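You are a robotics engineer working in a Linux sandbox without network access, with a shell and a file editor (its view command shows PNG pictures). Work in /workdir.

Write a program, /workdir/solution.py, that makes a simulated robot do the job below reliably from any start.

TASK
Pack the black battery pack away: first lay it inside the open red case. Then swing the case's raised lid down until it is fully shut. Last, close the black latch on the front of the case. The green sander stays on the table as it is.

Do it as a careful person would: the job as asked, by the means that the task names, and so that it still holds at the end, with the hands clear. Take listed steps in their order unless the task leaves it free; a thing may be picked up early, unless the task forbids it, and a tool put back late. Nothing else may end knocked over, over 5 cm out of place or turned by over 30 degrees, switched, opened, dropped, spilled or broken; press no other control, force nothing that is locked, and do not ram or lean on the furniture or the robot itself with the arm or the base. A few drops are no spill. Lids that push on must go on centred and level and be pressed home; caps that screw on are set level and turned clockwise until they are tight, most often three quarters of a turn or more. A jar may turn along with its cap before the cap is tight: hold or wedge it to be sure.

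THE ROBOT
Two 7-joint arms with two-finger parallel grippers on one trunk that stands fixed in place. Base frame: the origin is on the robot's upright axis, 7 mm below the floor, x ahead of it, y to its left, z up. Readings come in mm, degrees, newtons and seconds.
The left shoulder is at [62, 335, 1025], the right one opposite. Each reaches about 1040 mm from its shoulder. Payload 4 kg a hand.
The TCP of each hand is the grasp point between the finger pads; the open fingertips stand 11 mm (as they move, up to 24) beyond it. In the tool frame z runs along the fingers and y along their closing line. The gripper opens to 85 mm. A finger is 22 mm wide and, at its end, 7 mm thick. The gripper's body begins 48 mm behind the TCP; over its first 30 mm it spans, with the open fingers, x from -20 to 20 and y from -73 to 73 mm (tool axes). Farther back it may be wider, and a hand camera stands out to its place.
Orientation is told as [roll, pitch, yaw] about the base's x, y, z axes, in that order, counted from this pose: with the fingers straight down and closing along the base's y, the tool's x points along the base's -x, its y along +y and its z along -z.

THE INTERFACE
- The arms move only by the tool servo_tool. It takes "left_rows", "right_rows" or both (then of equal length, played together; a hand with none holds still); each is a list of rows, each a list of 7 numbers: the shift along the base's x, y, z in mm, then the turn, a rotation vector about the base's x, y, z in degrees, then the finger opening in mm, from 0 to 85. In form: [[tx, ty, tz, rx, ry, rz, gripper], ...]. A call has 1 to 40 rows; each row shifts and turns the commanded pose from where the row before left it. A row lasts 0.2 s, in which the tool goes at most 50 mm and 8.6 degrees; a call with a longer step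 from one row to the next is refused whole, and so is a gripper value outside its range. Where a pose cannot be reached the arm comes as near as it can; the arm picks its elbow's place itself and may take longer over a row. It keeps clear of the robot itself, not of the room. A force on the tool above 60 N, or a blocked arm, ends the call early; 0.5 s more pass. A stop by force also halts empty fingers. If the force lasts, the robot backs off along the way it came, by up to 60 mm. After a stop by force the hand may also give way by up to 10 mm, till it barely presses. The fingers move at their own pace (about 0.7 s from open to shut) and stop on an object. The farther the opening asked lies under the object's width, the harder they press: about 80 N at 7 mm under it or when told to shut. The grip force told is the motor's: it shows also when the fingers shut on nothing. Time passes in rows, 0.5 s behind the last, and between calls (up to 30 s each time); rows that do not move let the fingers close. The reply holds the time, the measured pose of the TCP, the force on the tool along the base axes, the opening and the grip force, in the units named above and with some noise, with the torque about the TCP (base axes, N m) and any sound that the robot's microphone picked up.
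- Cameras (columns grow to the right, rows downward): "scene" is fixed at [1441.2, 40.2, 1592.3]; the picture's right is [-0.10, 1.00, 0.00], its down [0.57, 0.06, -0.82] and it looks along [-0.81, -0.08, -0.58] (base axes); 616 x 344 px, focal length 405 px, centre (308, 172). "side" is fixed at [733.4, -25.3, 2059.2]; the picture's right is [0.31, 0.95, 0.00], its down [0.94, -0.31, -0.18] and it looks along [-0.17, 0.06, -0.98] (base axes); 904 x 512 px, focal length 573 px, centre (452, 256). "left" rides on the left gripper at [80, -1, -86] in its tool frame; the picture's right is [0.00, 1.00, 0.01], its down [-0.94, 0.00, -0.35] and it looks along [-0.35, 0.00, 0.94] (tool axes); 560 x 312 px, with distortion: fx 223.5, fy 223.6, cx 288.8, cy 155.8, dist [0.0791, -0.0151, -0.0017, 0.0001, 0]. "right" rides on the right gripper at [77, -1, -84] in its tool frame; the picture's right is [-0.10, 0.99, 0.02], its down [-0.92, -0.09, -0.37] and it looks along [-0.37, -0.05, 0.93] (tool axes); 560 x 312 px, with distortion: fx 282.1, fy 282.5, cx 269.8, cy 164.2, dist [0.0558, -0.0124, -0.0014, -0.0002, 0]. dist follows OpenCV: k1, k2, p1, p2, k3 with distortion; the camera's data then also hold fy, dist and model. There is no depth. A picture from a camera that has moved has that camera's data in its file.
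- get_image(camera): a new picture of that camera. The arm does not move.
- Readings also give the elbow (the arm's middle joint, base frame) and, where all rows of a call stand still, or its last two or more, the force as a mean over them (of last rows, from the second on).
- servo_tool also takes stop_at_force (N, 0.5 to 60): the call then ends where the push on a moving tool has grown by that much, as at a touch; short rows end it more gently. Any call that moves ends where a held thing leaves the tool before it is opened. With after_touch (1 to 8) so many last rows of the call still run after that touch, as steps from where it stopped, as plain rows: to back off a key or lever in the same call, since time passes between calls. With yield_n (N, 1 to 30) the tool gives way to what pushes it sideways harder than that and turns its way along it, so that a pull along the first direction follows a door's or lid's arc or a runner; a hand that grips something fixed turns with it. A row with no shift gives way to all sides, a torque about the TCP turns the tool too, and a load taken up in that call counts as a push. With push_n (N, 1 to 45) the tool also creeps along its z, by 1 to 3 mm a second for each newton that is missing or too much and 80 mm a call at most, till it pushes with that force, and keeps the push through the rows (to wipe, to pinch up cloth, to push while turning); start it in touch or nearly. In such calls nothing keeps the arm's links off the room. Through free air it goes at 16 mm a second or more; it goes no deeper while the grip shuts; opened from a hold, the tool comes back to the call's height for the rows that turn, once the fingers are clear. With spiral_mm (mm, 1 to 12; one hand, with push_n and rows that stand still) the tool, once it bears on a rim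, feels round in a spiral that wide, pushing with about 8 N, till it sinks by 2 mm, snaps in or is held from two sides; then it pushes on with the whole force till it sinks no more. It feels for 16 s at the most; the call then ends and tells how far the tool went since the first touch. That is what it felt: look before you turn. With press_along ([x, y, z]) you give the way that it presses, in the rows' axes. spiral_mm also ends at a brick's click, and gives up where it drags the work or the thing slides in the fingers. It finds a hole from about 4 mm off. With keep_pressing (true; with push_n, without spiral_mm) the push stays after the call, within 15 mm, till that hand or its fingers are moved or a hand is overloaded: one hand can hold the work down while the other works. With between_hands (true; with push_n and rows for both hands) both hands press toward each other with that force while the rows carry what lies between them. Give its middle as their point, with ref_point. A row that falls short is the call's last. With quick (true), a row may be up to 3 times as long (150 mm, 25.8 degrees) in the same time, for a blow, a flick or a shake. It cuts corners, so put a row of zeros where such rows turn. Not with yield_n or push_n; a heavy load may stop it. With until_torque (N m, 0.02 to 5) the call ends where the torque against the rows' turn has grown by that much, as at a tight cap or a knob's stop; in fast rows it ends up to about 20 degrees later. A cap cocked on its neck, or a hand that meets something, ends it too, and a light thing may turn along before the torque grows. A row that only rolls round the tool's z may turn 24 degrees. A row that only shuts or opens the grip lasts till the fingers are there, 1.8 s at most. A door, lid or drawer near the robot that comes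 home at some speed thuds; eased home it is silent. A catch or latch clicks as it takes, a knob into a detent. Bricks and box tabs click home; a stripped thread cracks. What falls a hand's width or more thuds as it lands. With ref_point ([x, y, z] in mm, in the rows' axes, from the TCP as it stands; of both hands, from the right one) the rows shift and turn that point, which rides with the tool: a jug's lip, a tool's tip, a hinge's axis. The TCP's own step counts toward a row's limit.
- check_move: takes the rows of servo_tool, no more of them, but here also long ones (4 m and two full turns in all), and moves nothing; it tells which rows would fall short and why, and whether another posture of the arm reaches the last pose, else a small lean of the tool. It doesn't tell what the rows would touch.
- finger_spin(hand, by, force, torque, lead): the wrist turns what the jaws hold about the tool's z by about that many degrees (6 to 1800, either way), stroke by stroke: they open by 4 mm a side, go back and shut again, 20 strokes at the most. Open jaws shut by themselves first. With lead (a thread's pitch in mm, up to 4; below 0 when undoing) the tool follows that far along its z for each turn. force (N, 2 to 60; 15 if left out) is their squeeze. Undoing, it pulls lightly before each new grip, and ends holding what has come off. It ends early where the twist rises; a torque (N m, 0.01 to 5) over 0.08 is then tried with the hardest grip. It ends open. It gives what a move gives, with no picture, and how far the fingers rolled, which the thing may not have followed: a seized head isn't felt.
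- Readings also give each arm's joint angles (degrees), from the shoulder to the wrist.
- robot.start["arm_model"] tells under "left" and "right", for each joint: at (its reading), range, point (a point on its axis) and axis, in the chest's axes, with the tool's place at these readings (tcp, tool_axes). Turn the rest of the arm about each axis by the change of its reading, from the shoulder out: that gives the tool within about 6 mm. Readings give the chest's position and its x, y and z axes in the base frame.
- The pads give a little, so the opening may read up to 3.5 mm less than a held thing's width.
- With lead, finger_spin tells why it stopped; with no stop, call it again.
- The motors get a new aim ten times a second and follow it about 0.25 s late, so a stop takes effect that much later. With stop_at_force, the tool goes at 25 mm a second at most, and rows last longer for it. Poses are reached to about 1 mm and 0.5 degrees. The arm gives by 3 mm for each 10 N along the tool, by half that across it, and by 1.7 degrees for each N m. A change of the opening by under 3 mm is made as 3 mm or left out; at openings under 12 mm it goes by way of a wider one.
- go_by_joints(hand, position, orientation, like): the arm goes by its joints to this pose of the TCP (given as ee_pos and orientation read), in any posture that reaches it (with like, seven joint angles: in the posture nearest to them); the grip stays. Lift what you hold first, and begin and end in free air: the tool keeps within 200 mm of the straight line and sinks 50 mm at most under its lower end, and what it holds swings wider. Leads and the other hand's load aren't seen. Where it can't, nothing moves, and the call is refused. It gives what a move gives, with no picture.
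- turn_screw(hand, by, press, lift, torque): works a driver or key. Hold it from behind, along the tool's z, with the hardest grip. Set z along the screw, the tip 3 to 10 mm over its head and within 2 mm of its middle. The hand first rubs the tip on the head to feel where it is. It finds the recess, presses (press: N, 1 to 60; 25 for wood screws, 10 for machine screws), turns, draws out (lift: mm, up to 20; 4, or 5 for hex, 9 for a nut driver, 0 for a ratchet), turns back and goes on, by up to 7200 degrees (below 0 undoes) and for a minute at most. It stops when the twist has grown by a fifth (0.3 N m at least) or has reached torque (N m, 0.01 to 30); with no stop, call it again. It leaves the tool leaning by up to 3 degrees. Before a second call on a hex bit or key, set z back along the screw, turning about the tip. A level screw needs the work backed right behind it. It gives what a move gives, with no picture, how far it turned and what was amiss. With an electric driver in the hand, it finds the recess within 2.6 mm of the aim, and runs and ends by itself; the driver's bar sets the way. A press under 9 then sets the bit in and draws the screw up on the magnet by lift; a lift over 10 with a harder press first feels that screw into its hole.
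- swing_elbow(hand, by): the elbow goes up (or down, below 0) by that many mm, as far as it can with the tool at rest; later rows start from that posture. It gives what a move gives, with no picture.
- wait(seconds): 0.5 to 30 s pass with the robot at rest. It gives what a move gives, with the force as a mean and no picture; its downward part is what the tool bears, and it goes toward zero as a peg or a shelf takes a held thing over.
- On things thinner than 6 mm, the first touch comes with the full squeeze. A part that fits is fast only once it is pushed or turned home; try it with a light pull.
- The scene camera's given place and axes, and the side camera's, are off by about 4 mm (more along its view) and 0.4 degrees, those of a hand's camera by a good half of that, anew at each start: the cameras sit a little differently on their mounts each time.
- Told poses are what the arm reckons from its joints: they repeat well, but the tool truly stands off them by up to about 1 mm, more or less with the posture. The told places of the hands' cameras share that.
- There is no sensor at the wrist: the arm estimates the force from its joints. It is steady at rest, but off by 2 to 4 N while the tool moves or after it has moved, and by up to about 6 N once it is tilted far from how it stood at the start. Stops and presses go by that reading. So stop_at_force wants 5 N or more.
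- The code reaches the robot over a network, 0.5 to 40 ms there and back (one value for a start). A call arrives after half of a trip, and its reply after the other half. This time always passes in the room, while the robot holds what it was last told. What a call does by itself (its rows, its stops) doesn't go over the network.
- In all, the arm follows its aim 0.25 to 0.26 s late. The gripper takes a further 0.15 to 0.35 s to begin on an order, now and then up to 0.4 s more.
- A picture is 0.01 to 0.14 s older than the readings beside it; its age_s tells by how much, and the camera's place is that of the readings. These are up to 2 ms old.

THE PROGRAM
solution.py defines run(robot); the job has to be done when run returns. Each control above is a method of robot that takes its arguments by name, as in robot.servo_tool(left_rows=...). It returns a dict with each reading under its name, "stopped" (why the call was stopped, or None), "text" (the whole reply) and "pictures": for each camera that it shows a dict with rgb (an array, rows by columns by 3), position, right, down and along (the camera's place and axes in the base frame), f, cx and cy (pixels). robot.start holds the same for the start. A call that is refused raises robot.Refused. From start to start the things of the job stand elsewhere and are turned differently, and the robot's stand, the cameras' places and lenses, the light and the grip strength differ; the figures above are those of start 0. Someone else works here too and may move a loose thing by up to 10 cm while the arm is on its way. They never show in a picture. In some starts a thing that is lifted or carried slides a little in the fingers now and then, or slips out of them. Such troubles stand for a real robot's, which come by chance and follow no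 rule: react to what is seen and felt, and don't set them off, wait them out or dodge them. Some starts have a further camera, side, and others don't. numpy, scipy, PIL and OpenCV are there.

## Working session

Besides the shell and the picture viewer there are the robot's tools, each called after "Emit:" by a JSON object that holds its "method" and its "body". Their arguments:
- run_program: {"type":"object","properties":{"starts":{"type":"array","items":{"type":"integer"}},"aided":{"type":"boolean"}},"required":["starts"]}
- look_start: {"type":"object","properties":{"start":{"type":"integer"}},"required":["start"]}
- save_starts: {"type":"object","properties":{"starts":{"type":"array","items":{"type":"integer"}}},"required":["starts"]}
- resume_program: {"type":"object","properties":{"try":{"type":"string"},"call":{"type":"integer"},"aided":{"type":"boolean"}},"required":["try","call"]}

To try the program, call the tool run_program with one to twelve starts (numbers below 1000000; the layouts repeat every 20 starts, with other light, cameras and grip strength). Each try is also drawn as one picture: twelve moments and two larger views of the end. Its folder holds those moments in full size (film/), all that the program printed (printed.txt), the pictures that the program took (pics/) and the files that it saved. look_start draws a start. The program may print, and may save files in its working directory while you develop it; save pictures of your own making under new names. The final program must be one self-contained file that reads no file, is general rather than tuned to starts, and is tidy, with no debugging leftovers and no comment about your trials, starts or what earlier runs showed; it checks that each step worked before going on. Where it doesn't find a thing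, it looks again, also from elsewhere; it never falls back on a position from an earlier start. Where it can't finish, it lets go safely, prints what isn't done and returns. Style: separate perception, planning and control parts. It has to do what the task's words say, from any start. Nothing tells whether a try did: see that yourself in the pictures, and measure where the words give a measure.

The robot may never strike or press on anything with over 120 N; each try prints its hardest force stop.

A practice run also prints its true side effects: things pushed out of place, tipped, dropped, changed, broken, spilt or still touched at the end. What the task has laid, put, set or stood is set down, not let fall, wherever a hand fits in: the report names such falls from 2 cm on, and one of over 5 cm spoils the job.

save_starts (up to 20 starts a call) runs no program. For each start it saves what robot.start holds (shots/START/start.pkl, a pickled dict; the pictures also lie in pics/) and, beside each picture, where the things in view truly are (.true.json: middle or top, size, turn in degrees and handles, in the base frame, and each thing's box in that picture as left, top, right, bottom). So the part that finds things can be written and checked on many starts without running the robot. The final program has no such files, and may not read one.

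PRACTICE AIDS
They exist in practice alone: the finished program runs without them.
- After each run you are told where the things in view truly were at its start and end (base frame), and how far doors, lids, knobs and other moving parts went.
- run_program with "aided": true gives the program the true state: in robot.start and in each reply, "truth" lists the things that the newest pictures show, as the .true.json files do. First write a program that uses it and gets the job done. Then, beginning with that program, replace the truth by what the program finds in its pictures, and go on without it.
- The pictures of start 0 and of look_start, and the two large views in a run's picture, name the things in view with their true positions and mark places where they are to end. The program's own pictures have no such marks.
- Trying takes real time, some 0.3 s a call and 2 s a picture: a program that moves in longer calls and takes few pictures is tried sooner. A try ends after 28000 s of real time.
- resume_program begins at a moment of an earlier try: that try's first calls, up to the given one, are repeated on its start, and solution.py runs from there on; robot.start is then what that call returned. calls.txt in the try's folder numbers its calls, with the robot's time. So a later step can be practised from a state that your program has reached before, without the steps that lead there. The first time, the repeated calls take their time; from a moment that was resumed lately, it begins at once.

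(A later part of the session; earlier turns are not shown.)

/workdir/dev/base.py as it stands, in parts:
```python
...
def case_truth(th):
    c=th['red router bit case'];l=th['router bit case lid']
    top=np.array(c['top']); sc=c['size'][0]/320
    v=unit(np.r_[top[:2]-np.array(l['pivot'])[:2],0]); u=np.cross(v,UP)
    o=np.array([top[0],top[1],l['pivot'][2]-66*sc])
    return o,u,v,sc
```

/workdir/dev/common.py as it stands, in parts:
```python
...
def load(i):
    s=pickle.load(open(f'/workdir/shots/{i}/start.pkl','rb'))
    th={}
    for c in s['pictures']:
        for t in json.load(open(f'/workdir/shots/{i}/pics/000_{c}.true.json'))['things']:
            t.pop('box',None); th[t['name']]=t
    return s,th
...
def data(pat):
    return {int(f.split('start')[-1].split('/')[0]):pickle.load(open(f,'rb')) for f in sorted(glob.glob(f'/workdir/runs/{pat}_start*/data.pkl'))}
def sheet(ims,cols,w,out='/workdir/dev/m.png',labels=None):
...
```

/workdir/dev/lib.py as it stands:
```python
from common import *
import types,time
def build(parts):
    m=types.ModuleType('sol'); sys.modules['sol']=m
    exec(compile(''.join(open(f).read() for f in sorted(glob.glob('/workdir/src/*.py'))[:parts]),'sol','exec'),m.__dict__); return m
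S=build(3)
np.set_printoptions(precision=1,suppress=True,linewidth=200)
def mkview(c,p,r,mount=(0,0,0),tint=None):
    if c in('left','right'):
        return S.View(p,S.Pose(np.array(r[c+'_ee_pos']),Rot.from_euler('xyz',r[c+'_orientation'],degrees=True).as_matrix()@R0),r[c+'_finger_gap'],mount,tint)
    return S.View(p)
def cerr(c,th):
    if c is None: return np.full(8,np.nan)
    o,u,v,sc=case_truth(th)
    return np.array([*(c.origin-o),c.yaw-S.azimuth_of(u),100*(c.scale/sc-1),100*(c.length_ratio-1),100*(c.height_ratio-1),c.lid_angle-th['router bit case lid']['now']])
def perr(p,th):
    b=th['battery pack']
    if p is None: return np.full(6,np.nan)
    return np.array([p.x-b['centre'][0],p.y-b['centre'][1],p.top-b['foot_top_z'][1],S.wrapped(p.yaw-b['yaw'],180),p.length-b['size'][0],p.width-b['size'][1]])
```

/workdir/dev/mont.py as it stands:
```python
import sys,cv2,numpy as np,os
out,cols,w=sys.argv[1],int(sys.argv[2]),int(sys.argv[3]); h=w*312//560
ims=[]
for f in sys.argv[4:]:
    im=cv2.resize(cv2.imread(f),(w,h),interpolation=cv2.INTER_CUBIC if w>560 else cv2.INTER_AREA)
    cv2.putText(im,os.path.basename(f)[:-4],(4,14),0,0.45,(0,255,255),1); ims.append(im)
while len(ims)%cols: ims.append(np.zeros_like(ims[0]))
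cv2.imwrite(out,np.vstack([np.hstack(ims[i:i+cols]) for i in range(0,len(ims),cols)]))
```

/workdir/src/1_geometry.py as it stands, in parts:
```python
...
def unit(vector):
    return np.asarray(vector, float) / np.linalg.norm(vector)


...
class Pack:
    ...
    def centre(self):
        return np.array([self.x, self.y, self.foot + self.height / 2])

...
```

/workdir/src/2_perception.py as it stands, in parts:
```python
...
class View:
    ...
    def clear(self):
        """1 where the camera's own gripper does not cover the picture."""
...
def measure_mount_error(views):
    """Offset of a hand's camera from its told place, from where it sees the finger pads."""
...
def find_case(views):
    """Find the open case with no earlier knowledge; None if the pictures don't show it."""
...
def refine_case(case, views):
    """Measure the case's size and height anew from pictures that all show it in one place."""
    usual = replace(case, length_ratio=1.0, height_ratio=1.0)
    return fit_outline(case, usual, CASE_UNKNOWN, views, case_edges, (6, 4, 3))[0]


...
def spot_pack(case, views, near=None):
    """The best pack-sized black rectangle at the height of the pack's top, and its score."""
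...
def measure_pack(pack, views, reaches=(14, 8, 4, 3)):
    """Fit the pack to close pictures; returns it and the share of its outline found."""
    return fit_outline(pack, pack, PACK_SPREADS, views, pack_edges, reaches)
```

```bash
cd /workdir/dev && cat > t_pack.py <<'E'
from lib import *
D=data('00[67]')
E={}
def rec(n,e): E.setdefault(n,[]).append(e)
for k,d in D.items():
    M={c:S.measure_mount_error([mkview(cc,p,r) for tag,cc,p,th,r in d if cc==c and tag in('start','survey')]) for c in('left','right')}
    def V(*tags,cams=('left','right','scene')): return [mkview(c,p,r,M.get(c)) for tag,c,p,th,r in d if tag in tags and c in cams]
    def T(t): return [th for tag,c,p,th,r in d if tag==t][0]
    c0=S.find_case(V('start')); c1=S.refine_case(c0,V('start','survey'))
    pk,sc=S.spot_pack(c1,V('start','survey')); print(k,'start',perr(pk,T('survey')),round(sc,2))
    tint=None
    for tag,c,p,th,r in d:
        if c=='left' and tag in('bat0','bat1','bat2','lost','laid','case'):
            t=time.time()
            v=mkview(c,p,r,M[c],tint if tag in('laid','case') else None)
            if tag=='bat0': tint=v.wood_tint
            pk,sc=S.spot_pack(c1,[v],np.array(th['battery pack']['centre']))
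            if pk is None: print('   ',tag,'none'); continue
            p2,su=S.measure_pack(pk,[v]); rec(tag,perr(p2,th))
            e=perr(p2,th)
            if abs(e[:2]).max()>4 or abs(e[3])>2 or sc<0.45 or su<0.7: print('   ',tag,perr(pk,th)[:4],round(sc,2),e,round(su,2),round(time.time()-t,1),th['battery pack']['tilt'])
for n,e in E.items():
    e=np.array(e); print(n,len(e),'  med',np.nanmedian(e,0),'  mad',1.48*np.nanmedian(abs(e-np.nanmedian(e,0)),0),'  max ',np.nanmax(abs(e),0))
E
python t_pack.py
```

```text
26 start [-1.   5.  -1.5 -6.   0.2  0.5] 0.48
    case [ 5.   3.  -1.1 -5. ] 0.67 [  8.2   3.1  -5.1  -1.2  -5.2 -10.9] 0.69 0.3 0
33 start [ 2.   8.  -0.4 -2.   0.  -0.2] 0.66
37 start [-10.    7.   -2.3   1.    0.8  -0.2] 0.58
    case [ 7.   4.  -1.9 -5. ] 0.57 [ 5.7  2.8 -4.2 -1.3 -1.5 -9.6] 0.84 0.3 0
39 start [ 1.   7.  -3.3  7.   1.  -0.1] 0.57
    case [ 2.   4.  -2.4 -5. ] 0.7 [ 7.6  2.8 -5.8 -0.7 -3.5 -8.1] 0.97 0.3 0
20 start [-2.   7.  -6.   1.   0.2  0.4] 0.43
21 start [ 4.   8.  -1.6 -1.   0.7  0.5] 0.61
    case [ 3.  3. -2.  5.] 0.71 [ 5.7  1.  -4.6 -0.3 -2.4 -6.7] 0.83 0.4 0
22 start [ 1.   7.  -2.6  7.   0.2 -0.2] 0.5
    case [ 3.   6.  -2.4  5. ] 0.68 [ 7.3  1.6 -5.6 -0.6 -4.1 -8.4] 0.82 0.4 0
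23 start [ 0.   6.   0.8  5.   0.6 -0.3] 0.51
    laid [144.  -73.    0.8  46. ] 0.0 [144.  -73.    0.8  46.    0.6  -0.3] 0.0 0.3 0
    case [ 20.  147.    0.8  36. ] 0.19 [ 10.8 140.5   0.8  37.7   0.4  -0.3] 0.95 0.3 0
24 start [ 4.   8.  -4.9 -3.   0.8  0.8] 0.46
    case [10.  3. -5.  5.] 0.69 [ 5.3  2.6 -5.9  0.6  1.2 -7.3] 0.79 0.3 0
27 start [-2.   6.  -3.  -4.   1.6  0.2] 0.66
    laid [151.  62.   3.  46.] 0.0 [155.4  56.6   3.   50.4   1.6   0.4] 0.1 0.3 0
    case [-33. 130.  -3.  36.] 0.14 [-41.8 126.4  -2.9  40.3   1.4   0.2] 0.94 0.3 0
28 start [-1.  -1.  -5.3 -2.   1.8  0.7] 0.56
    case [ 8.  3. -5. -5.] 0.67 [10.1  1.7 -8.  -1.  -2.8 -6.7] 0.84 0.3 0
29 start [ 0.   5.  -1.1 -2.   1.   0.8] 0.5
    bat0 [ 8.   1.  -1.1 -2. ] 0.58 [-5.2 -2.9 -3.   0.9  0.3 -5.4] 0.76 0.3 0
    case [ 3.  -1.  -1.4 -5. ] 0.71 [ 5.8 -3.5 -4.7 -1.1 -5.1 -5.5] 0.82 0.3 0
bat0 12   med [-1.4 -0.1 -4.4  0.2 -0.2 -3.2]   mad [1.2 0.4 2.  1.1 1.2 2.7]   max  [5.2 2.9 7.3 1.7 5.9 5.4]
bat1 12   med [ 0.7 -0.  -3.2 -0.1 -0.1 -0.3]   mad [1.2 1.  2.2 0.6 1.1 1.1]   max  [3.1 2.3 5.6 1.3 2.7 5.2]
bat2 12   med [ 0.3 -0.3 -2.9  0.1  0.1 -0.4]   mad [1.3 1.1 1.5 0.5 1.3 1.1]   max  [3.1 2.6 5.6 1.4 2.  2. ]
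laid 12   med [ 1.   0.1 -3.   0.  -0.9 -2. ]   mad [1.1 0.6 1.5 0.6 0.9 0.7]   max  [155.4  73.    6.4  50.4   3.    3.2]
case 12   med [ 5.8  2.7 -4.9 -0.5 -2.6 -7. ]   mad [3.2 1.5 1.4 0.9 1.9 2.1]   max  [ 41.8 140.5   8.   40.3   5.2  10.9]
```

```bash
cd /workdir/dev && python - <<'E'
from lib import *
D=data('00[67]')
ims=[];lab=[]
for k,d in D.items():
    for tg in('bat1','bat2'):
        tag,c,p,th,r=[x for x in d if x[0]==tg][0]
        if tg=='bat2' and k not in (23,27,24,29): continue
        ims.append(p['rgb']);lab.append(f'{k} {tag}')
sheet(ims,4,440,labels=lab)
for i in range(20):
    s,th=load(i); print(i,[ (n,t.get('centre'),t.get('size'),t.get('yaw')) for n,t in th.items() if 'case' not in n])
E
```

```text
0 [('battery pack', [374.0, -107.0, 812.0], [104.0, 58.0, 50.0], 79.0)]
1 [('battery pack', [352.0, -104.0, 724.0], [93.0, 52.0, 45.0], -149.0)]
2 [('battery pack', [387.0, -159.0, 800.0], [103.0, 58.0, 50.0], 3.0)]
3 [('battery pack', [412.0, -126.0, 814.0], [106.0, 60.0, 51.0], 175.0)]
4 [('battery pack', [392.0, -40.0, 743.0], [97.0, 54.0, 46.0], 103.0)]
5 [('battery pack', [382.0, -100.0, 819.0], [106.0, 59.0, 51.0], -99.0)]
6 [('battery pack', [397.0, -113.0, 817.0], [106.0, 59.0, 51.0], 6.0)]
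7 [('battery pack', [430.0, -126.0, 745.0], [97.0, 55.0, 47.0], 174.0)]
8 [('battery pack', [333.0, -171.0, 802.0], [103.0, 58.0, 50.0], 92.0), ('detail sander switch', [537.0, -40.0, 845.0], None, None)]
9 [('battery pack', [404.0, -101.0, 747.0], [95.0, 53.0, 46.0], -78.0), ('detail sander switch', [563.0, 33.0, 786.0], None, None), ('detail sander', [536.0, 5.0, 752.0], [70.0, 57.0, 218.0], -47.0)]
10 [('battery pack', [399.0, -69.0, 741.0], [95.0, 53.0, 46.0], -71.0)]
11 [('battery pack', [341.0, -82.0, 733.0], [94.0, 52.0, 45.0], 116.0)]
12 [('battery pack', [342.0, -136.0, 748.0], [95.0, 53.0, 46.0], -110.0), ('detail sander switch', [520.0, -8.0, 787.0], None, None)]
13 [('battery pack', [318.0, -147.0, 738.0], [96.0, 54.0, 46.0], -78.0), ('detail sander switch', [496.0, -65.0, 778.0], None, None)]
14 [('battery pack', [383.0, -112.0, 759.0], [97.0, 54.0, 47.0], 62.0)]
15 [('battery pack', [401.0, -116.0, 805.0], [103.0, 58.0, 49.0], -37.0), ('detail sander switch', [563.0, 43.0, 848.0], None, None)]
16 [('battery pack', [374.0, -135.0, 723.0], [93.0, 52.0, 45.0], 83.0)]
17 [('battery pack', [434.0, -143.0, 824.0], [106.0, 60.0, 51.0], 89.0)]
18 [('battery pack', [362.0, -121.0, 783.0], [102.0, 57.0, 49.0], 102.0), ('detail sander switch', [536.0, 19.0, 826.0], None, None)]
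19 [('battery pack', [351.0, -79.0, 746.0], [97.0, 55.0, 47.0], 93.0), ('detail sander switch', [499.0, 76.0, 787.0], None, None), ('detail sander pad', [561.0, 129.0, 764.0], None, None)]
```

View /workdir/dev/m.png

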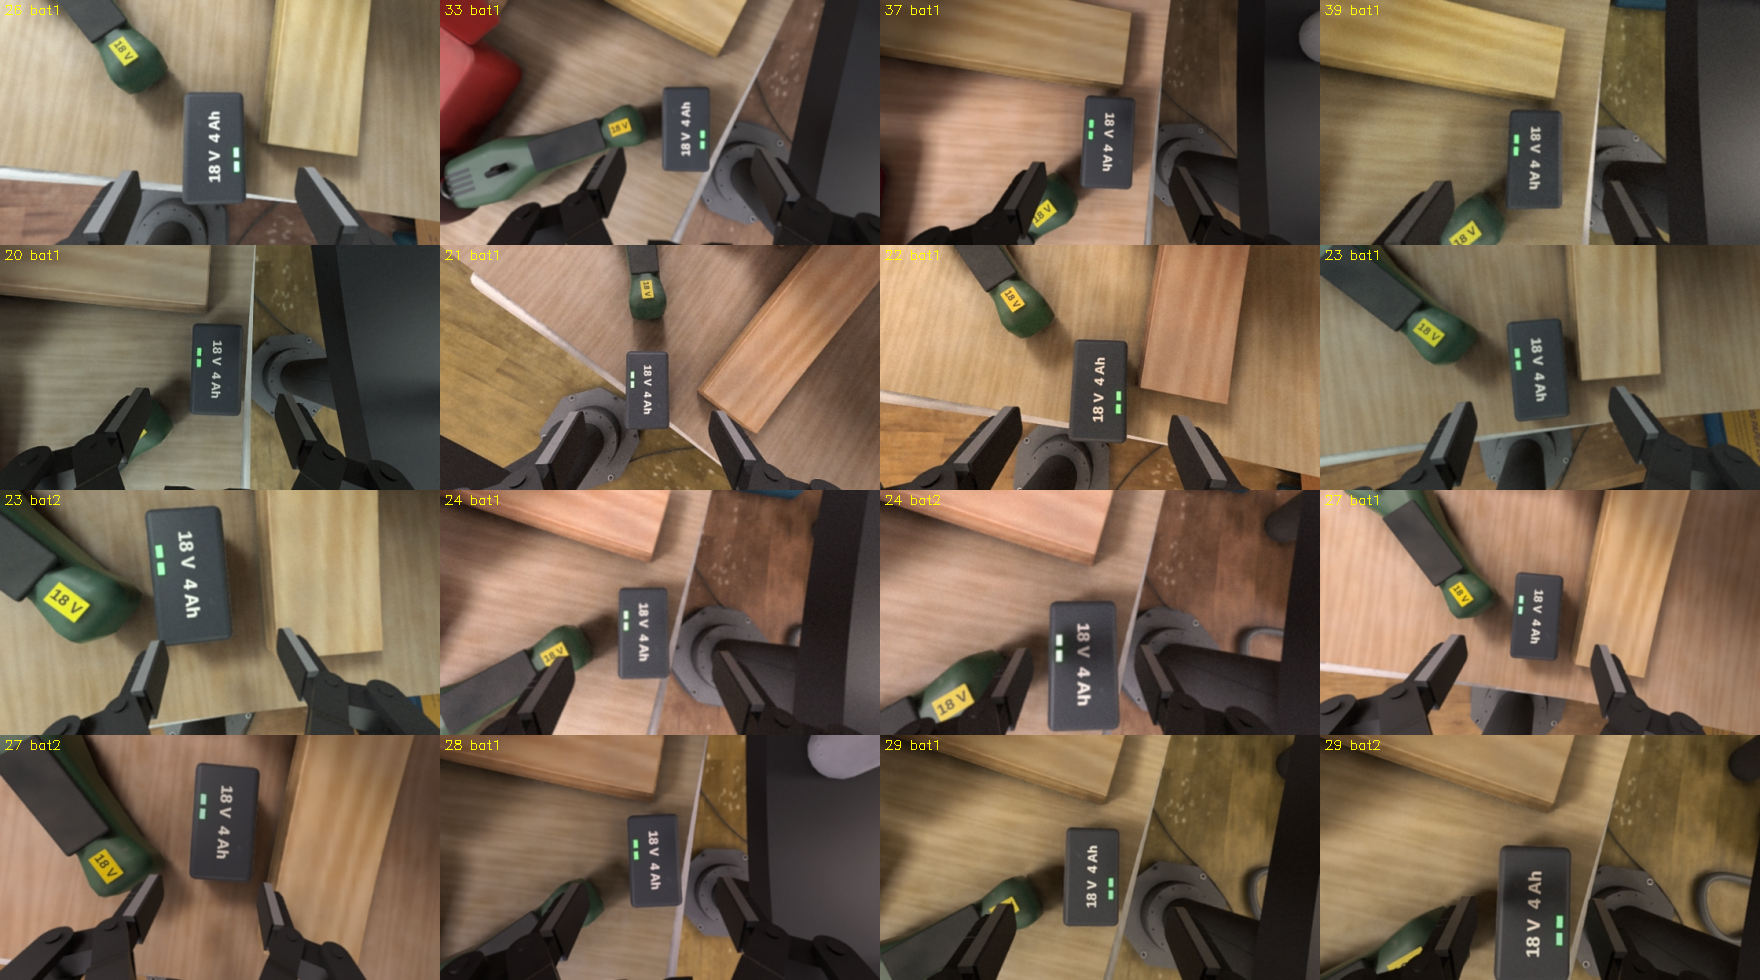

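```bash
cd /workdir && python - <<'E'
import pickle
s=pickle.load(open('shots/0/start.pkl','rb'))
print(s['arm_model']['left'])
print([k for k in s])
E
grep -hE '^(over|down|set|carry)' runs/00[67]_start*/log.txt | cut -c1-170 | sed 's/left t [0-9.]* //' | head -70
```

```text
{'at': [26.11, 7.34, -8.66, 61.94, 1.2, 110.77, 145.66], 'range': [[-175.0, 175.0], [-126.0, 126.0], [-175.0, 175.0], [2.0, 145.0], [-175.0, 175.0], [-117.0, 117.0], [-175.0, 175.0]], 'point': [[60.0, 330.0, -128.4], [62.4, 334.8, 0.0], [89.3, 328.7, 208.7], [109.8, 311.7, 417.4], [267.2, 196.7, 491.6], [348.9, 140.8, 529.2], [348.9, 140.6, 361.8]], 'axis': [[0.0, 0.0, -1.0], [0.4401, 0.898, 0.0], [0.1147, -0.0562, 0.9918], [0.5691, 0.822, -0.0192], [0.7725, -0.5265, 0.3552], [0.5631, 0.8264, 0.0004], [0.0008, -0.0001, -1.0]], 'slides': [False, False, False, False, False, False, False], 'tcp': [349.0, 140.6, 219.7], 'tool_axes': [[-1.0, -0.0012, -0.0008], [-0.0012, 1.0, -0.0001], [0.0008, -0.0001, -1.0]]}
['stopped', 'text', 'time', 'left_ee_pos', 'left_orientation', 'left_wrist_force', 'left_torque', 'left_finger_gap', 'left_grasp_force', 'left_joint angles', 'left_elbow', 'right_ee_pos', 'right_orientation', 'right_wrist_force', 'right_torque', 'right_finger_gap', 'right_grasp_force', 'right_joint angles', 'right_elbow', 'chest position', 'chest axes', 'pictures', 'arm_model']
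over at [ 372.9 -115.5  928.3] err [0.8 0.1 1.3] F [-0.5, 1.6, 1.8] gap 85.1 J [ 80  33  15  93  28  49 -93] stop  {}
down at [ 397.8 -113.6  823. ] err [ 0.8 -0.6  0. ] F [1.2, 0.8, 2.8] gap 71.3 J [ 78  44  17  96  30  36 -97] stop  {}
carry at [625.2 117.6 983. ] err [-0.  -0.2  0.6] F [-0.1, -0.9, -1.1] gap 59.2 J [  9  26 -15  94   8  31  -1] stop  {}
carry at [809.4 121.8 848.3] err [-0.7  0.  -1.3] F [-0.5, 0.5, -0.4] gap 59.2 J [  7  57 -14  62   8  33   8] stop  {}
set at [810.2 121.6 841.3] err [ 0.1 -0.2 19.7] F [-0.8, 0.5, 1.6] gap 59.2 J [  7  57 -13  61   8  33   8] stop stopped in row 7 (left hand): the force on th
over at [ 313.2 -122.8  847.8] err [ 0.4  0.7 -0.2] F [-0.4, -0.9, 1.9] gap 85.3 J [ 34  34 -26 118  31   4  -6] stop  {}
down at [ 317.4 -148.3  766.4] err [-0.6 -0.3 22.4] F [-1.4, -0.9, 1.6] gap 66.4 J [ 48  44 -10 116  30  -9  -6] stop stopped in row 5 (left hand): the force 
carry at [553.2 -19.8 886.9] err [-0.7 -0.8 -0.5] F [-1.9, -0.1, -3.2] gap 53.7 J [ 41  33   3 102  18  17 -29] stop  {}
carry at [710.5 -80.3 792.9] err [-0.1 -0.8  1.1] F [-1.5, -1.3, -3.2] gap 53.7 J [ 32  59  -4  67  17  25 -22] stop  {}
set at [711.3 -79.5 772.1] err [ 0.7 -0.   8.3] F [-0.6, -0.9, -2.2] gap 53.7 J [ 33  61  -3  67  17  23 -22] stop stopped in row 10 (left hand): the force on
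over at [ 434.5 -117.9  934.8] err [0.1 0.1 0.8] F [1.7, -0.1, -0.2] gap 85.1 J [ 11  39 -44  92   7  36  43] stop  {}
down at [ 434.6 -143.3  829.7] err [ 0.6 -0.3 -0.3] F [1.1, -1.2, 1.7] gap 72.3 J [ 18  50 -38  95  12  22  42] stop  {}
carry at [658.   61.  988.5] err [-0.4 -0.9 -0.6] F [1.2, 1.5, -5.2] gap 60.8 J [18 31 -9 84  7 36 -4] stop  {}
carry at [844.3  57.  852.4] err [ 0.   1.  -3.6] F [-0.4, 2.0, -6.4] gap 60.8 J [15 64 -9 43  6 44  5] stop  {}
set at [844.9  55.6 837.1] err [ 0.6 -0.4  9.1] F [0.0, -0.2, -0.1] gap 60.5 J [15 65 -8 44  6 42  4] stop stopped in row 9 (left hand): the force on the tool
over at [349.7 -54.4 856.3] err [ 0.  -0.4  0.3] F [-1.0, 1.3, 1.8] gap 85.0 J [  6  39 -48 119  32  12  16] stop  {}
down at [351.2 -79.2 752.9] err [ 0.2 -0.2  0.9] F [0.4, -1.2, 4.0] gap 67.1 J [ 24  49 -26 119  35  -6  14] stop  {}
carry at [542.8 101.8 897.8] err [-0.  -0.6 -0.4] F [-0.9, 0.3, -5.2] gap 54.2 J [ 21  25  -6 115  17  10 -17] stop  {}
carry at [713.6  99.3 778.2] err [ 0.1 -0.4 -0.2] F [-0.8, -0.7, -4.5] gap 54.2 J [ 11  53 -11  86  17  12  -6] stop  {}
set at [713.7  99.5 764.1] err [ 0.2 -0.2 13.7] F [0.0, 0.3, -1.9] gap 54.2 J [ 12  54 -10  86  17  11  -7] stop stopped in row 8 (left hand): the force on th
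over at [378.8 -82.2 922.8] err [0.  0.3 0.8] F [2.2, -1.1, 0.2] gap 85.2 J [  5  38 -49 102   5  35  54] stop  {}
down at [ 373.6 -106.9  817.3] err [-0.4  0.1 -0.7] F [2.2, -2.1, 3.6] gap 70.5 J [ 13  48 -41 105  10  19  53] stop  {}
carry at [636.   55.3 974.5] err [ 0.4 -1.7 -0.1] F [2.1, -0.7, -3.6] gap 59.5 J [22 30 -5 89  6 32 -5] stop  {}
carry at [815.1  26.6 843.5] err [ 0.   0.7 -0.4] F [0.0, 0.5, -4.7] gap 59.5 J [19 61 -6 51  4 38  2] stop  {}
set at [814.7  26.2 824.2] err [-0.4  0.3  8.3] F [1.6, 0.3, -0.4] gap 59.5 J [19 62 -6 52  5 36  2] stop stopped in row 10 (left hand): the force on the tool
over at [ 330.8 -117.1  834.8] err [ 0.2 -0.2  0.8] F [0.6, -1.1, -0.4] gap 85.3 J [  92   50   30   85    9   56 -107] stop  {}
down at [ 352.3 -103.4  730.3] err [0.3 0.6 0.3] F [0.6, -0.1, -0.1] gap 64.5 J [  89   60   28   88    7   43 -108] stop  {}
carry at [589.1  59.2 868.6] err [-1.  -1.4 -0.6] F [-0.2, -1.5, -4.3] gap 52.4 J [ 22  34  -8 105  31  12 -31] stop  {}
carry at [753.7  51.6 757.4] err [0.8 0.1 1. ] F [0.7, -0.4, -4.9] gap 52.4 J [ 13  61 -16  73  31  19 -19] stop  {}
set at [753.5  52.3 736.2] err [0.6 0.8 7.8] F [-0.7, 1.7, -1.3] gap 52.4 J [ 14  63 -14  73  32  17 -20] stop stopped in row 10 (left hand): the force on the
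over at [ 362.3 -160.3  909.7] err [ 0.3  0.  -0.3] F [1.1, -1.6, 0.1] gap 85.1 J [ 89  40  26  87  17  48 -84] stop  {}
down at [ 386.2 -159.   823.5] err [-0.8  0.  17.5] F [-0.8, 0.4, 1.2] gap 70.4 J [ 86  48  25  90  16  36 -85] stop stopped in row 6 (left hand): the force o
carry at [633.9  79.  960.7] err [-1.  -1.8 -0.2] F [1.1, -1.2, -6.3] gap 57.9 J [18 29 -8 92  6 29 -3] stop  {}
carry at [814.7  63.1 848.3] err [-0.3  1.  -1.1] F [-0.2, 0.9, -4.7] gap 57.9 J [15 59 -8 55  5 37  4] stop  {}
set at [814.8  63.  832.5] err [-0.2  0.9 11.1] F [-1.2, -2.1, -2.9] gap 57.9 J [15 60 -8 56  5 35  4] stop stopped in row 9 (left hand): the force on the too
over at [ 387.5 -123.4  925.3] err [0.4 0.4 1.3] F [1.0, 0.4, -1.2] gap 85.3 J [ 86  33  26  96  18  39 -73] stop  {}
down at [ 411.7 -126.7  854.1] err [-0.3 -0.7 34.1] F [-1.6, 0.5, 1.2] gap 72.8 J [ 82  41  26  97  18  30 -74] stop stopped in row 4 (left hand): the force o
carry at [624.8 102.  980.3] err [ 0.4 -0.   0.2] F [-0.5, 1.5, -1.8] gap 0.0 J [17 26 -6 94  1 30  3] stop  {}
carry at [810.   95.7 879.8] err [-0.3 -0.4 -0.6] F [-0.6, 0.1, -1.9] gap 0.0 J [12 55 -6 58  0 38 10] stop  {}
set at [809.8  95.5 853. ] err [-0.5 -0.6  0.6] F [-1.1, 1.4, -0.8] gap 0.0 J [13 57 -6 59  0 35 10] stop  {}
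over at [386.8 -16.7 854.3] err [ 0.4 -1.1  1.3] F [2.5, -1.7, 0.6] gap 85.2 J [  4  35 -41 122  18   7  25] stop  {}
down at [392.4 -40.3 761.4] err [ 0.4 -0.3 12.4] F [2.6, -0.4, -1.1] gap 66.4 J [ 19  46 -24 121  19  -8  24] stop stopped in row 6 (left hand): the force on 
carry at [615.3 140.8 893.2] err [ 0.3  0.  -0.2] F [-0.1, -2.3, -2.9] gap 54.3 J [  8  32 -12 105   8  15   2] stop  {}
carry at [782.  112.9 785.7] err [-0.4 -0.1 -0.6] F [1.6, -0.1, -4.8] gap 54.3 J [  9  58 -11  71   8  22   6] stop  {}
set at [782.  112.2 770.3] err [-0.4 -0.8 12. ] F [0.6, 0.3, 0.7] gap 54.3 J [  9  60 -11  71   9  20   5] stop stopped in row 9 (left hand): the force on the
over at [ 405.4 -122.8  856. ] err [0.3 0.6 1. ] F [1.1, 0.8, -0.1] gap 85.2 J [ 88  42  35  99   5  28 -62] stop  {}
down at [ 429.6 -126.4  750.6] err [-0.4 -0.4 -0.4] F [0.1, 0.8, 0.1] gap 67.2 J [ 84  55  32  99   2  15 -63] stop  {}
carry at [608.8  43.8 897. ] err [-0.8 -0.7 -0.1] F [0.2, 0.5, -1.7] gap 0.0 J [ 28  33  -1  99   7  18 -10] stop  {}
carry at [778.8  19.9 775.4] err [ 0.3  0.5 -0.7] F [0.2, 0.4, -1.0] gap 0.0 J [21 62 -5 63  6 25 -2] stop  {}
set at [780.2  18.5 754.3] err [ 1.7 -0.9  6.2] F [-0.7, 2.3, 6.3] gap 0.0 J [21 64 -4 63  6 23 -2] stop  {}
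over at [ 332.2 -145.8  912.3] err [0.1 0.2 0.3] F [1.1, -0.2, 0.1] gap 85.2 J [ 20  35 -44 106  18  23  20] stop  {}
down at [ 332.7 -170.3  807.5] err [-0.3  0.7 -0.5] F [0.7, -0.4, 0.0] gap 70.4 J [ 32  45 -30 107  22   8  16] stop  {}
carry at [597.   18.5 964. ] err [-0.1  0.1  0.1] F [1.3, -0.5, -4.5] gap 58.0 J [ 27  28  -7  93  14  29 -18] stop  {}
carry at [774.4 -18.7 833.2] err [-0.1 -0.8 -1.2] F [1.3, -0.2, -3.8] gap 58.0 J [23 59 -8 58 13 33 -9] stop  {}
set at [774.  -18.  827.5] err [-0.5 -0.1 21.1] F [2.2, -0.7, -3.0] gap 58.0 J [23 60 -8 58 13 33 -9] stop stopped in row 5 (left hand): the force on the tool
over at [398.  -76.9 857.5] err [-0.8 -0.4  0.5] F [1.3, 0.7, -1.2] gap 85.3 J [ 14  38 -37 113  18  11  22] stop  {}
down at [ 404.  -101.7  763.5] err [ 0.  -0.7 10.5] F [2.1, 0.2, -0.7] gap 65.1 J [ 25  48 -24 111  20  -1  20] stop stopped in row 6 (left hand): the force o
carry at [617.   97.8 894.2] err [ 1.4  0.3 -1.5] F [-0.2, 1.4, -5.7] gap 53.5 J [ 17  32  -7 102   8  16  -4] stop  {}
carry at [779.   66.7 789.9] err [-0.7 -0.6  0.6] F [0.7, 0.9, -7.1] gap 53.5 J [15 59 -8 68  8 24  2] stop  {}
set at [780.2  67.1 775.1] err [ 0.5 -0.2 13.8] F [2.3, -0.3, -3.2] gap 53.5 J [15 60 -8 67  8 23  2] stop stopped in row 9 (left hand): the force on the tool
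```

```bash
cd /workdir && for s in 20 24; do grep -A40 -E '^behind' runs/007_start$s/log.txt | sed -E 's/(left|right) t [0-9.]* //; s/gap.*stop/stop/' | cut -c1-190 | awk 'NR<=22 || NR>36'; echo; done; ls runs/007_start20 runs/007_start20/film
```

```text
behind at [ 700.4 -164.8  900.1] err [0.2 0.8 0.1] F [-2.3, 0.7, 2.3] stop  {}
   >> back [('e lid', -0.0, [837.0, -154.0, 856.0]), ('latch', 80.0, [779.0, 162.0, 833.0]), (' pack', None, [816.0, 25.0, 818.0])]
brace at [ 704.3 -148.5  899.3] err [ 0.3 -1.5 -0.7] F [-0.6, -3.0, 2.8] stop  {}
front at [786.  257.3 820.3] err [ 0.6 -0.6 -0.2] F [4.0, -2.0, 4.1] stop  {}
under at [776.3 218.  823.2] err [-0.8  0.9  0.6] F [3.2, -0.9, 3.2] stop  {}
liftl at [779.  223.8 878.9] err [1.3 0.6 0. ] F [2.6, -3.3, 2.9] stop  {}
   >> latch1 [('e lid', -0.0, [837.0, -154.0, 856.0]), ('latch', 34.2, [779.0, 162.0, 833.0]), (' pack', None, [816.0, 25.0, 818.0])]
push at [771.3 189.4 879.7] err [ 5.2 21.4  0.8] F [2.4, 0.4, 2.6] stopped in row 25 (left hand): the force on the tool changed by as much as  {}
more at [771.4 188.9 879.6] err [ 0.5  1.5 -0.1] F [1.7, 2.9, 4.1] stop  {}
[-1.9, -3.8, 4.6]
more at [771.1 188.7 879.7] err [0.1 1.8 0.1] F [-0.2, 4.2, 3.2] stop  {}
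[-1.7, -3.7, 4.5]
more at [771.  188.2 879.7] err [0.3 1.5 0. ] F [2.5, 4.7, 3.4] stop  {}
[-1.9, -4.0, 4.7]
more at [770.8 186.9 879.8] err [0.2 0.7 0.1] F [1.5, 5.9, 4.7] stop  {}
[-0.8, -4.9, 4.2]
more at [770.9 185.9 879.8] err [0.5 1.  0. ] F [1.8, 6.6, 4.6] stop  {}
[-1.1, -5.6, 4.0]
more at [770.7 185.  880. ] err [0.2 1.1 0.2] F [2.0, 8.4, 4.4] stop  {}
[-3.2, -7.7, 6.2]
more at [770.2 184.2 880. ] err [-0.1  1.2  0. ] F [3.2, 8.3, 4.0] stop  {}
[-2.5, -7.6, 4.7]
back at [775.8 216.8 881.1] err [ -3.8 -17.2  -1.1] F [3.6, -2.0, 4.9] stop  {}
['time: 96.6', "left joints allow a turn about the tool's z of: [220.0, -120.0]"]
back at [791.3 290.  872.5] err [-0.   0.6 -0. ] F [3.7, -3.2, 2.9] stop  {}
 at [ 698.7 -182.6  999.8] err [-0.1 -1.3  0.1] F [-0.9, 0.3, 1.3] stop  {}
   >> latch2 [('e lid', -0.0, [837.0, -157.0, 856.0]), ('latch', 5.4, [781.0, 160.0, 833.0]), (' pack', None, [816.0, 22.0, 818.0])]

behind at [675.3 -66.6 825.5] err [-0.3  1.1  0.3] F [0.6, 0.8, 1.4] stop  {}
   >> back [('e lid', -0.0, [804.0, -54.0, 783.0]), ('latch', 80.0, [748.0, 240.0, 762.0]), (' pack', None, [782.0, 113.0, 749.0])]
brace at [678.7 -51.  825.2] err [-0.5 -1.9  0. ] F [1.2, -1.9, 0.3] stop  {}
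front at [752.2 331.4 750.6] err [-0.1  0.1  0.1] F [0.5, -0.6, 0.6] stop  {}
under at [744.8 293.3 752.8] err [-0.1  0.   0.3] F [-0.9, 1.3, 1.2] stop  {}
liftl at [746.  299.9 804.7] err [0.6 0.9 0.1] F [-1.6, -0.2, 0.0] stop  {}
   >> latch1 [('e lid', -0.0, [804.0, -54.0, 783.0]), ('latch', 39.6, [748.0, 240.0, 762.0]), (' pack', None, [782.0, 113.0, 749.0])]
push at [737.5 264.4 805.3] err [ 2.3 17.7  0.7] F [-0.6, -0.3, 3.4] stopped in row 25 (left hand): the force on the tool changed by as much as  {'heard': 'click'}
back at [747.2 308.1 806.4] err [-0.1 -0.2 -1.4] F [-1.5, -2.2, 1.1] stop  {}
['time: 79.7', "left joints allow a turn about the tool's z of: [220.0, -130.0]"]
back at [758.3 359.4 799.8] err [ 0.4 -0.4  0.8] F [-2.0, -1.2, 0.4] stop  {}
 at [672.4 -81.5 925.8] err [-0.5  0.2  0.8] F [0.9, -0.8, 0.3] stop  {}
   >> latch2 [('e lid', -0.0, [804.0, -56.0, 783.0]), ('latch', 0.0, [746.0, 238.0, 762.0]), (' pack', None, [781.0, 111.0, 749.0])]

runs/007_start20:
calls.txt
data.pkl
film
film.png
log.txt
pics
printed.txt
solution.py

runs/007_start20/film:
00_0s.png
01_11s.png
02_17s.png
03_30s.png
04_41s.png
05_47s.png
06_59s.png
07_59s.png
08_74s.png
09_85s.png
10_90s.png
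11_99s.png
```

```bash
cd /workdir/dev && python - <<'E'
from lib import *
from scipy import ndimage
D=data('00[67]')
for k,d in D.items():
    M=S.measure_mount_error([mkview(cc,p,r) for tag,cc,p,th,r in d if cc=='left' and tag in('start','survey')])
    rays=[]
    for tag,c,p,th,r in d[:14]:
        if c=='left' and tag in('start','bat0','bat1','bat2'):
            v=mkview(c,p,r,M); y=(v.tint[...,1]-v.wood_tint[1]>0.22)&(v.darkness<0.25)
            l,n=ndimage.label(ndimage.binary_closing(y,iterations=2))
            if not n: continue
            a=np.bincount(l.ravel()); a[0]=0; m=ndimage.binary_fill_holes(l==a.argmax())
            if (v.clear[ndimage.binary_dilation(m,iterations=3)]<1).any(): continue
            px=np.array(ndimage.center_of_mass(m))[::-1]
            K=np.array([[v.focal[0],0,v.centre[0]],[0,v.focal[1],v.centre[1]],[0,0,1]])
            q=cv2.undistortPoints(px[None,None],K,v.distortion)[0,0]
            rays.append((v.position,unit(np.r_[q,1]@v.axes)))
    if len(rays)<2: continue
    A=[np.eye(3)-np.outer(r,r) for _,r in rays]; X=np.linalg.solve(sum(A),sum(a@p for a,(p,_) in zip(A,rays)))
    o,u,v,sc=case_truth(th)
    print(k,len(rays),X,(X[2]-o[2])/sc,[round(np.linalg.norm(a@(X-p)),1) for a,(p,_) in zip(A,rays)])
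E
python mont.py m.png 2 800 ../runs/006_start33/film/0[23]*.png ../runs/007_start24/film/0[23]*.png
```

```text
26 4 [473.6 -24.4 855. ] 59.34732826550866 [np.float64(2.6), np.float64(0.8), np.float64(1.0), np.float64(0.9)]
33 3 [ 386.8 -134.6  770.5] 58.152054451021684 [np.float64(1.2), np.float64(1.2), np.float64(0.1)]
37 3 [486.1 -97.5 836.2] 36.07300748198545 [np.float64(27.4), np.float64(34.7), np.float64(59.3)]
39 4 [394.9 -31.5 766.3] 44.77583430439527 [np.float64(14.6), np.float64(23.4), np.float64(22.5), np.float64(57.3)]
20 4 [429.2 -89.3 843.4] 53.88245301712237 [np.float64(53.1), np.float64(50.9), np.float64(56.6), np.float64(47.9)]
21 4 [450.7 -43.4 755.9] 58.41711442685438 [np.float64(0.2), np.float64(1.0), np.float64(0.5), np.float64(0.9)]
22 4 [466.1 -65.6 837.3] 60.52517683686503 [np.float64(1.4), np.float64(0.9), np.float64(0.3), np.float64(0.9)]
23 4 [465.  -31.9 851.9] 59.358407395675705 [np.float64(1.1), np.float64(0.5), np.float64(0.6), np.float64(0.9)]
24 2 [471.4  -1.9 772. ] 54.6535357714104 [np.float64(0.3), np.float64(0.3)]
27 4 [455.5 -49.9 776.3] 56.073271671144916 [np.float64(1.0), np.float64(1.3), np.float64(0.9), np.float64(1.3)]
28 4 [ 391.3 -153.4  810. ] 31.22953774812003 [np.float64(42.2), np.float64(49.5), np.float64(49.1), np.float64(41.5)]
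29 2 [469.6 -58.4 779.3] 57.93130278981567 [np.float64(0.2), np.float64(0.2)]
```

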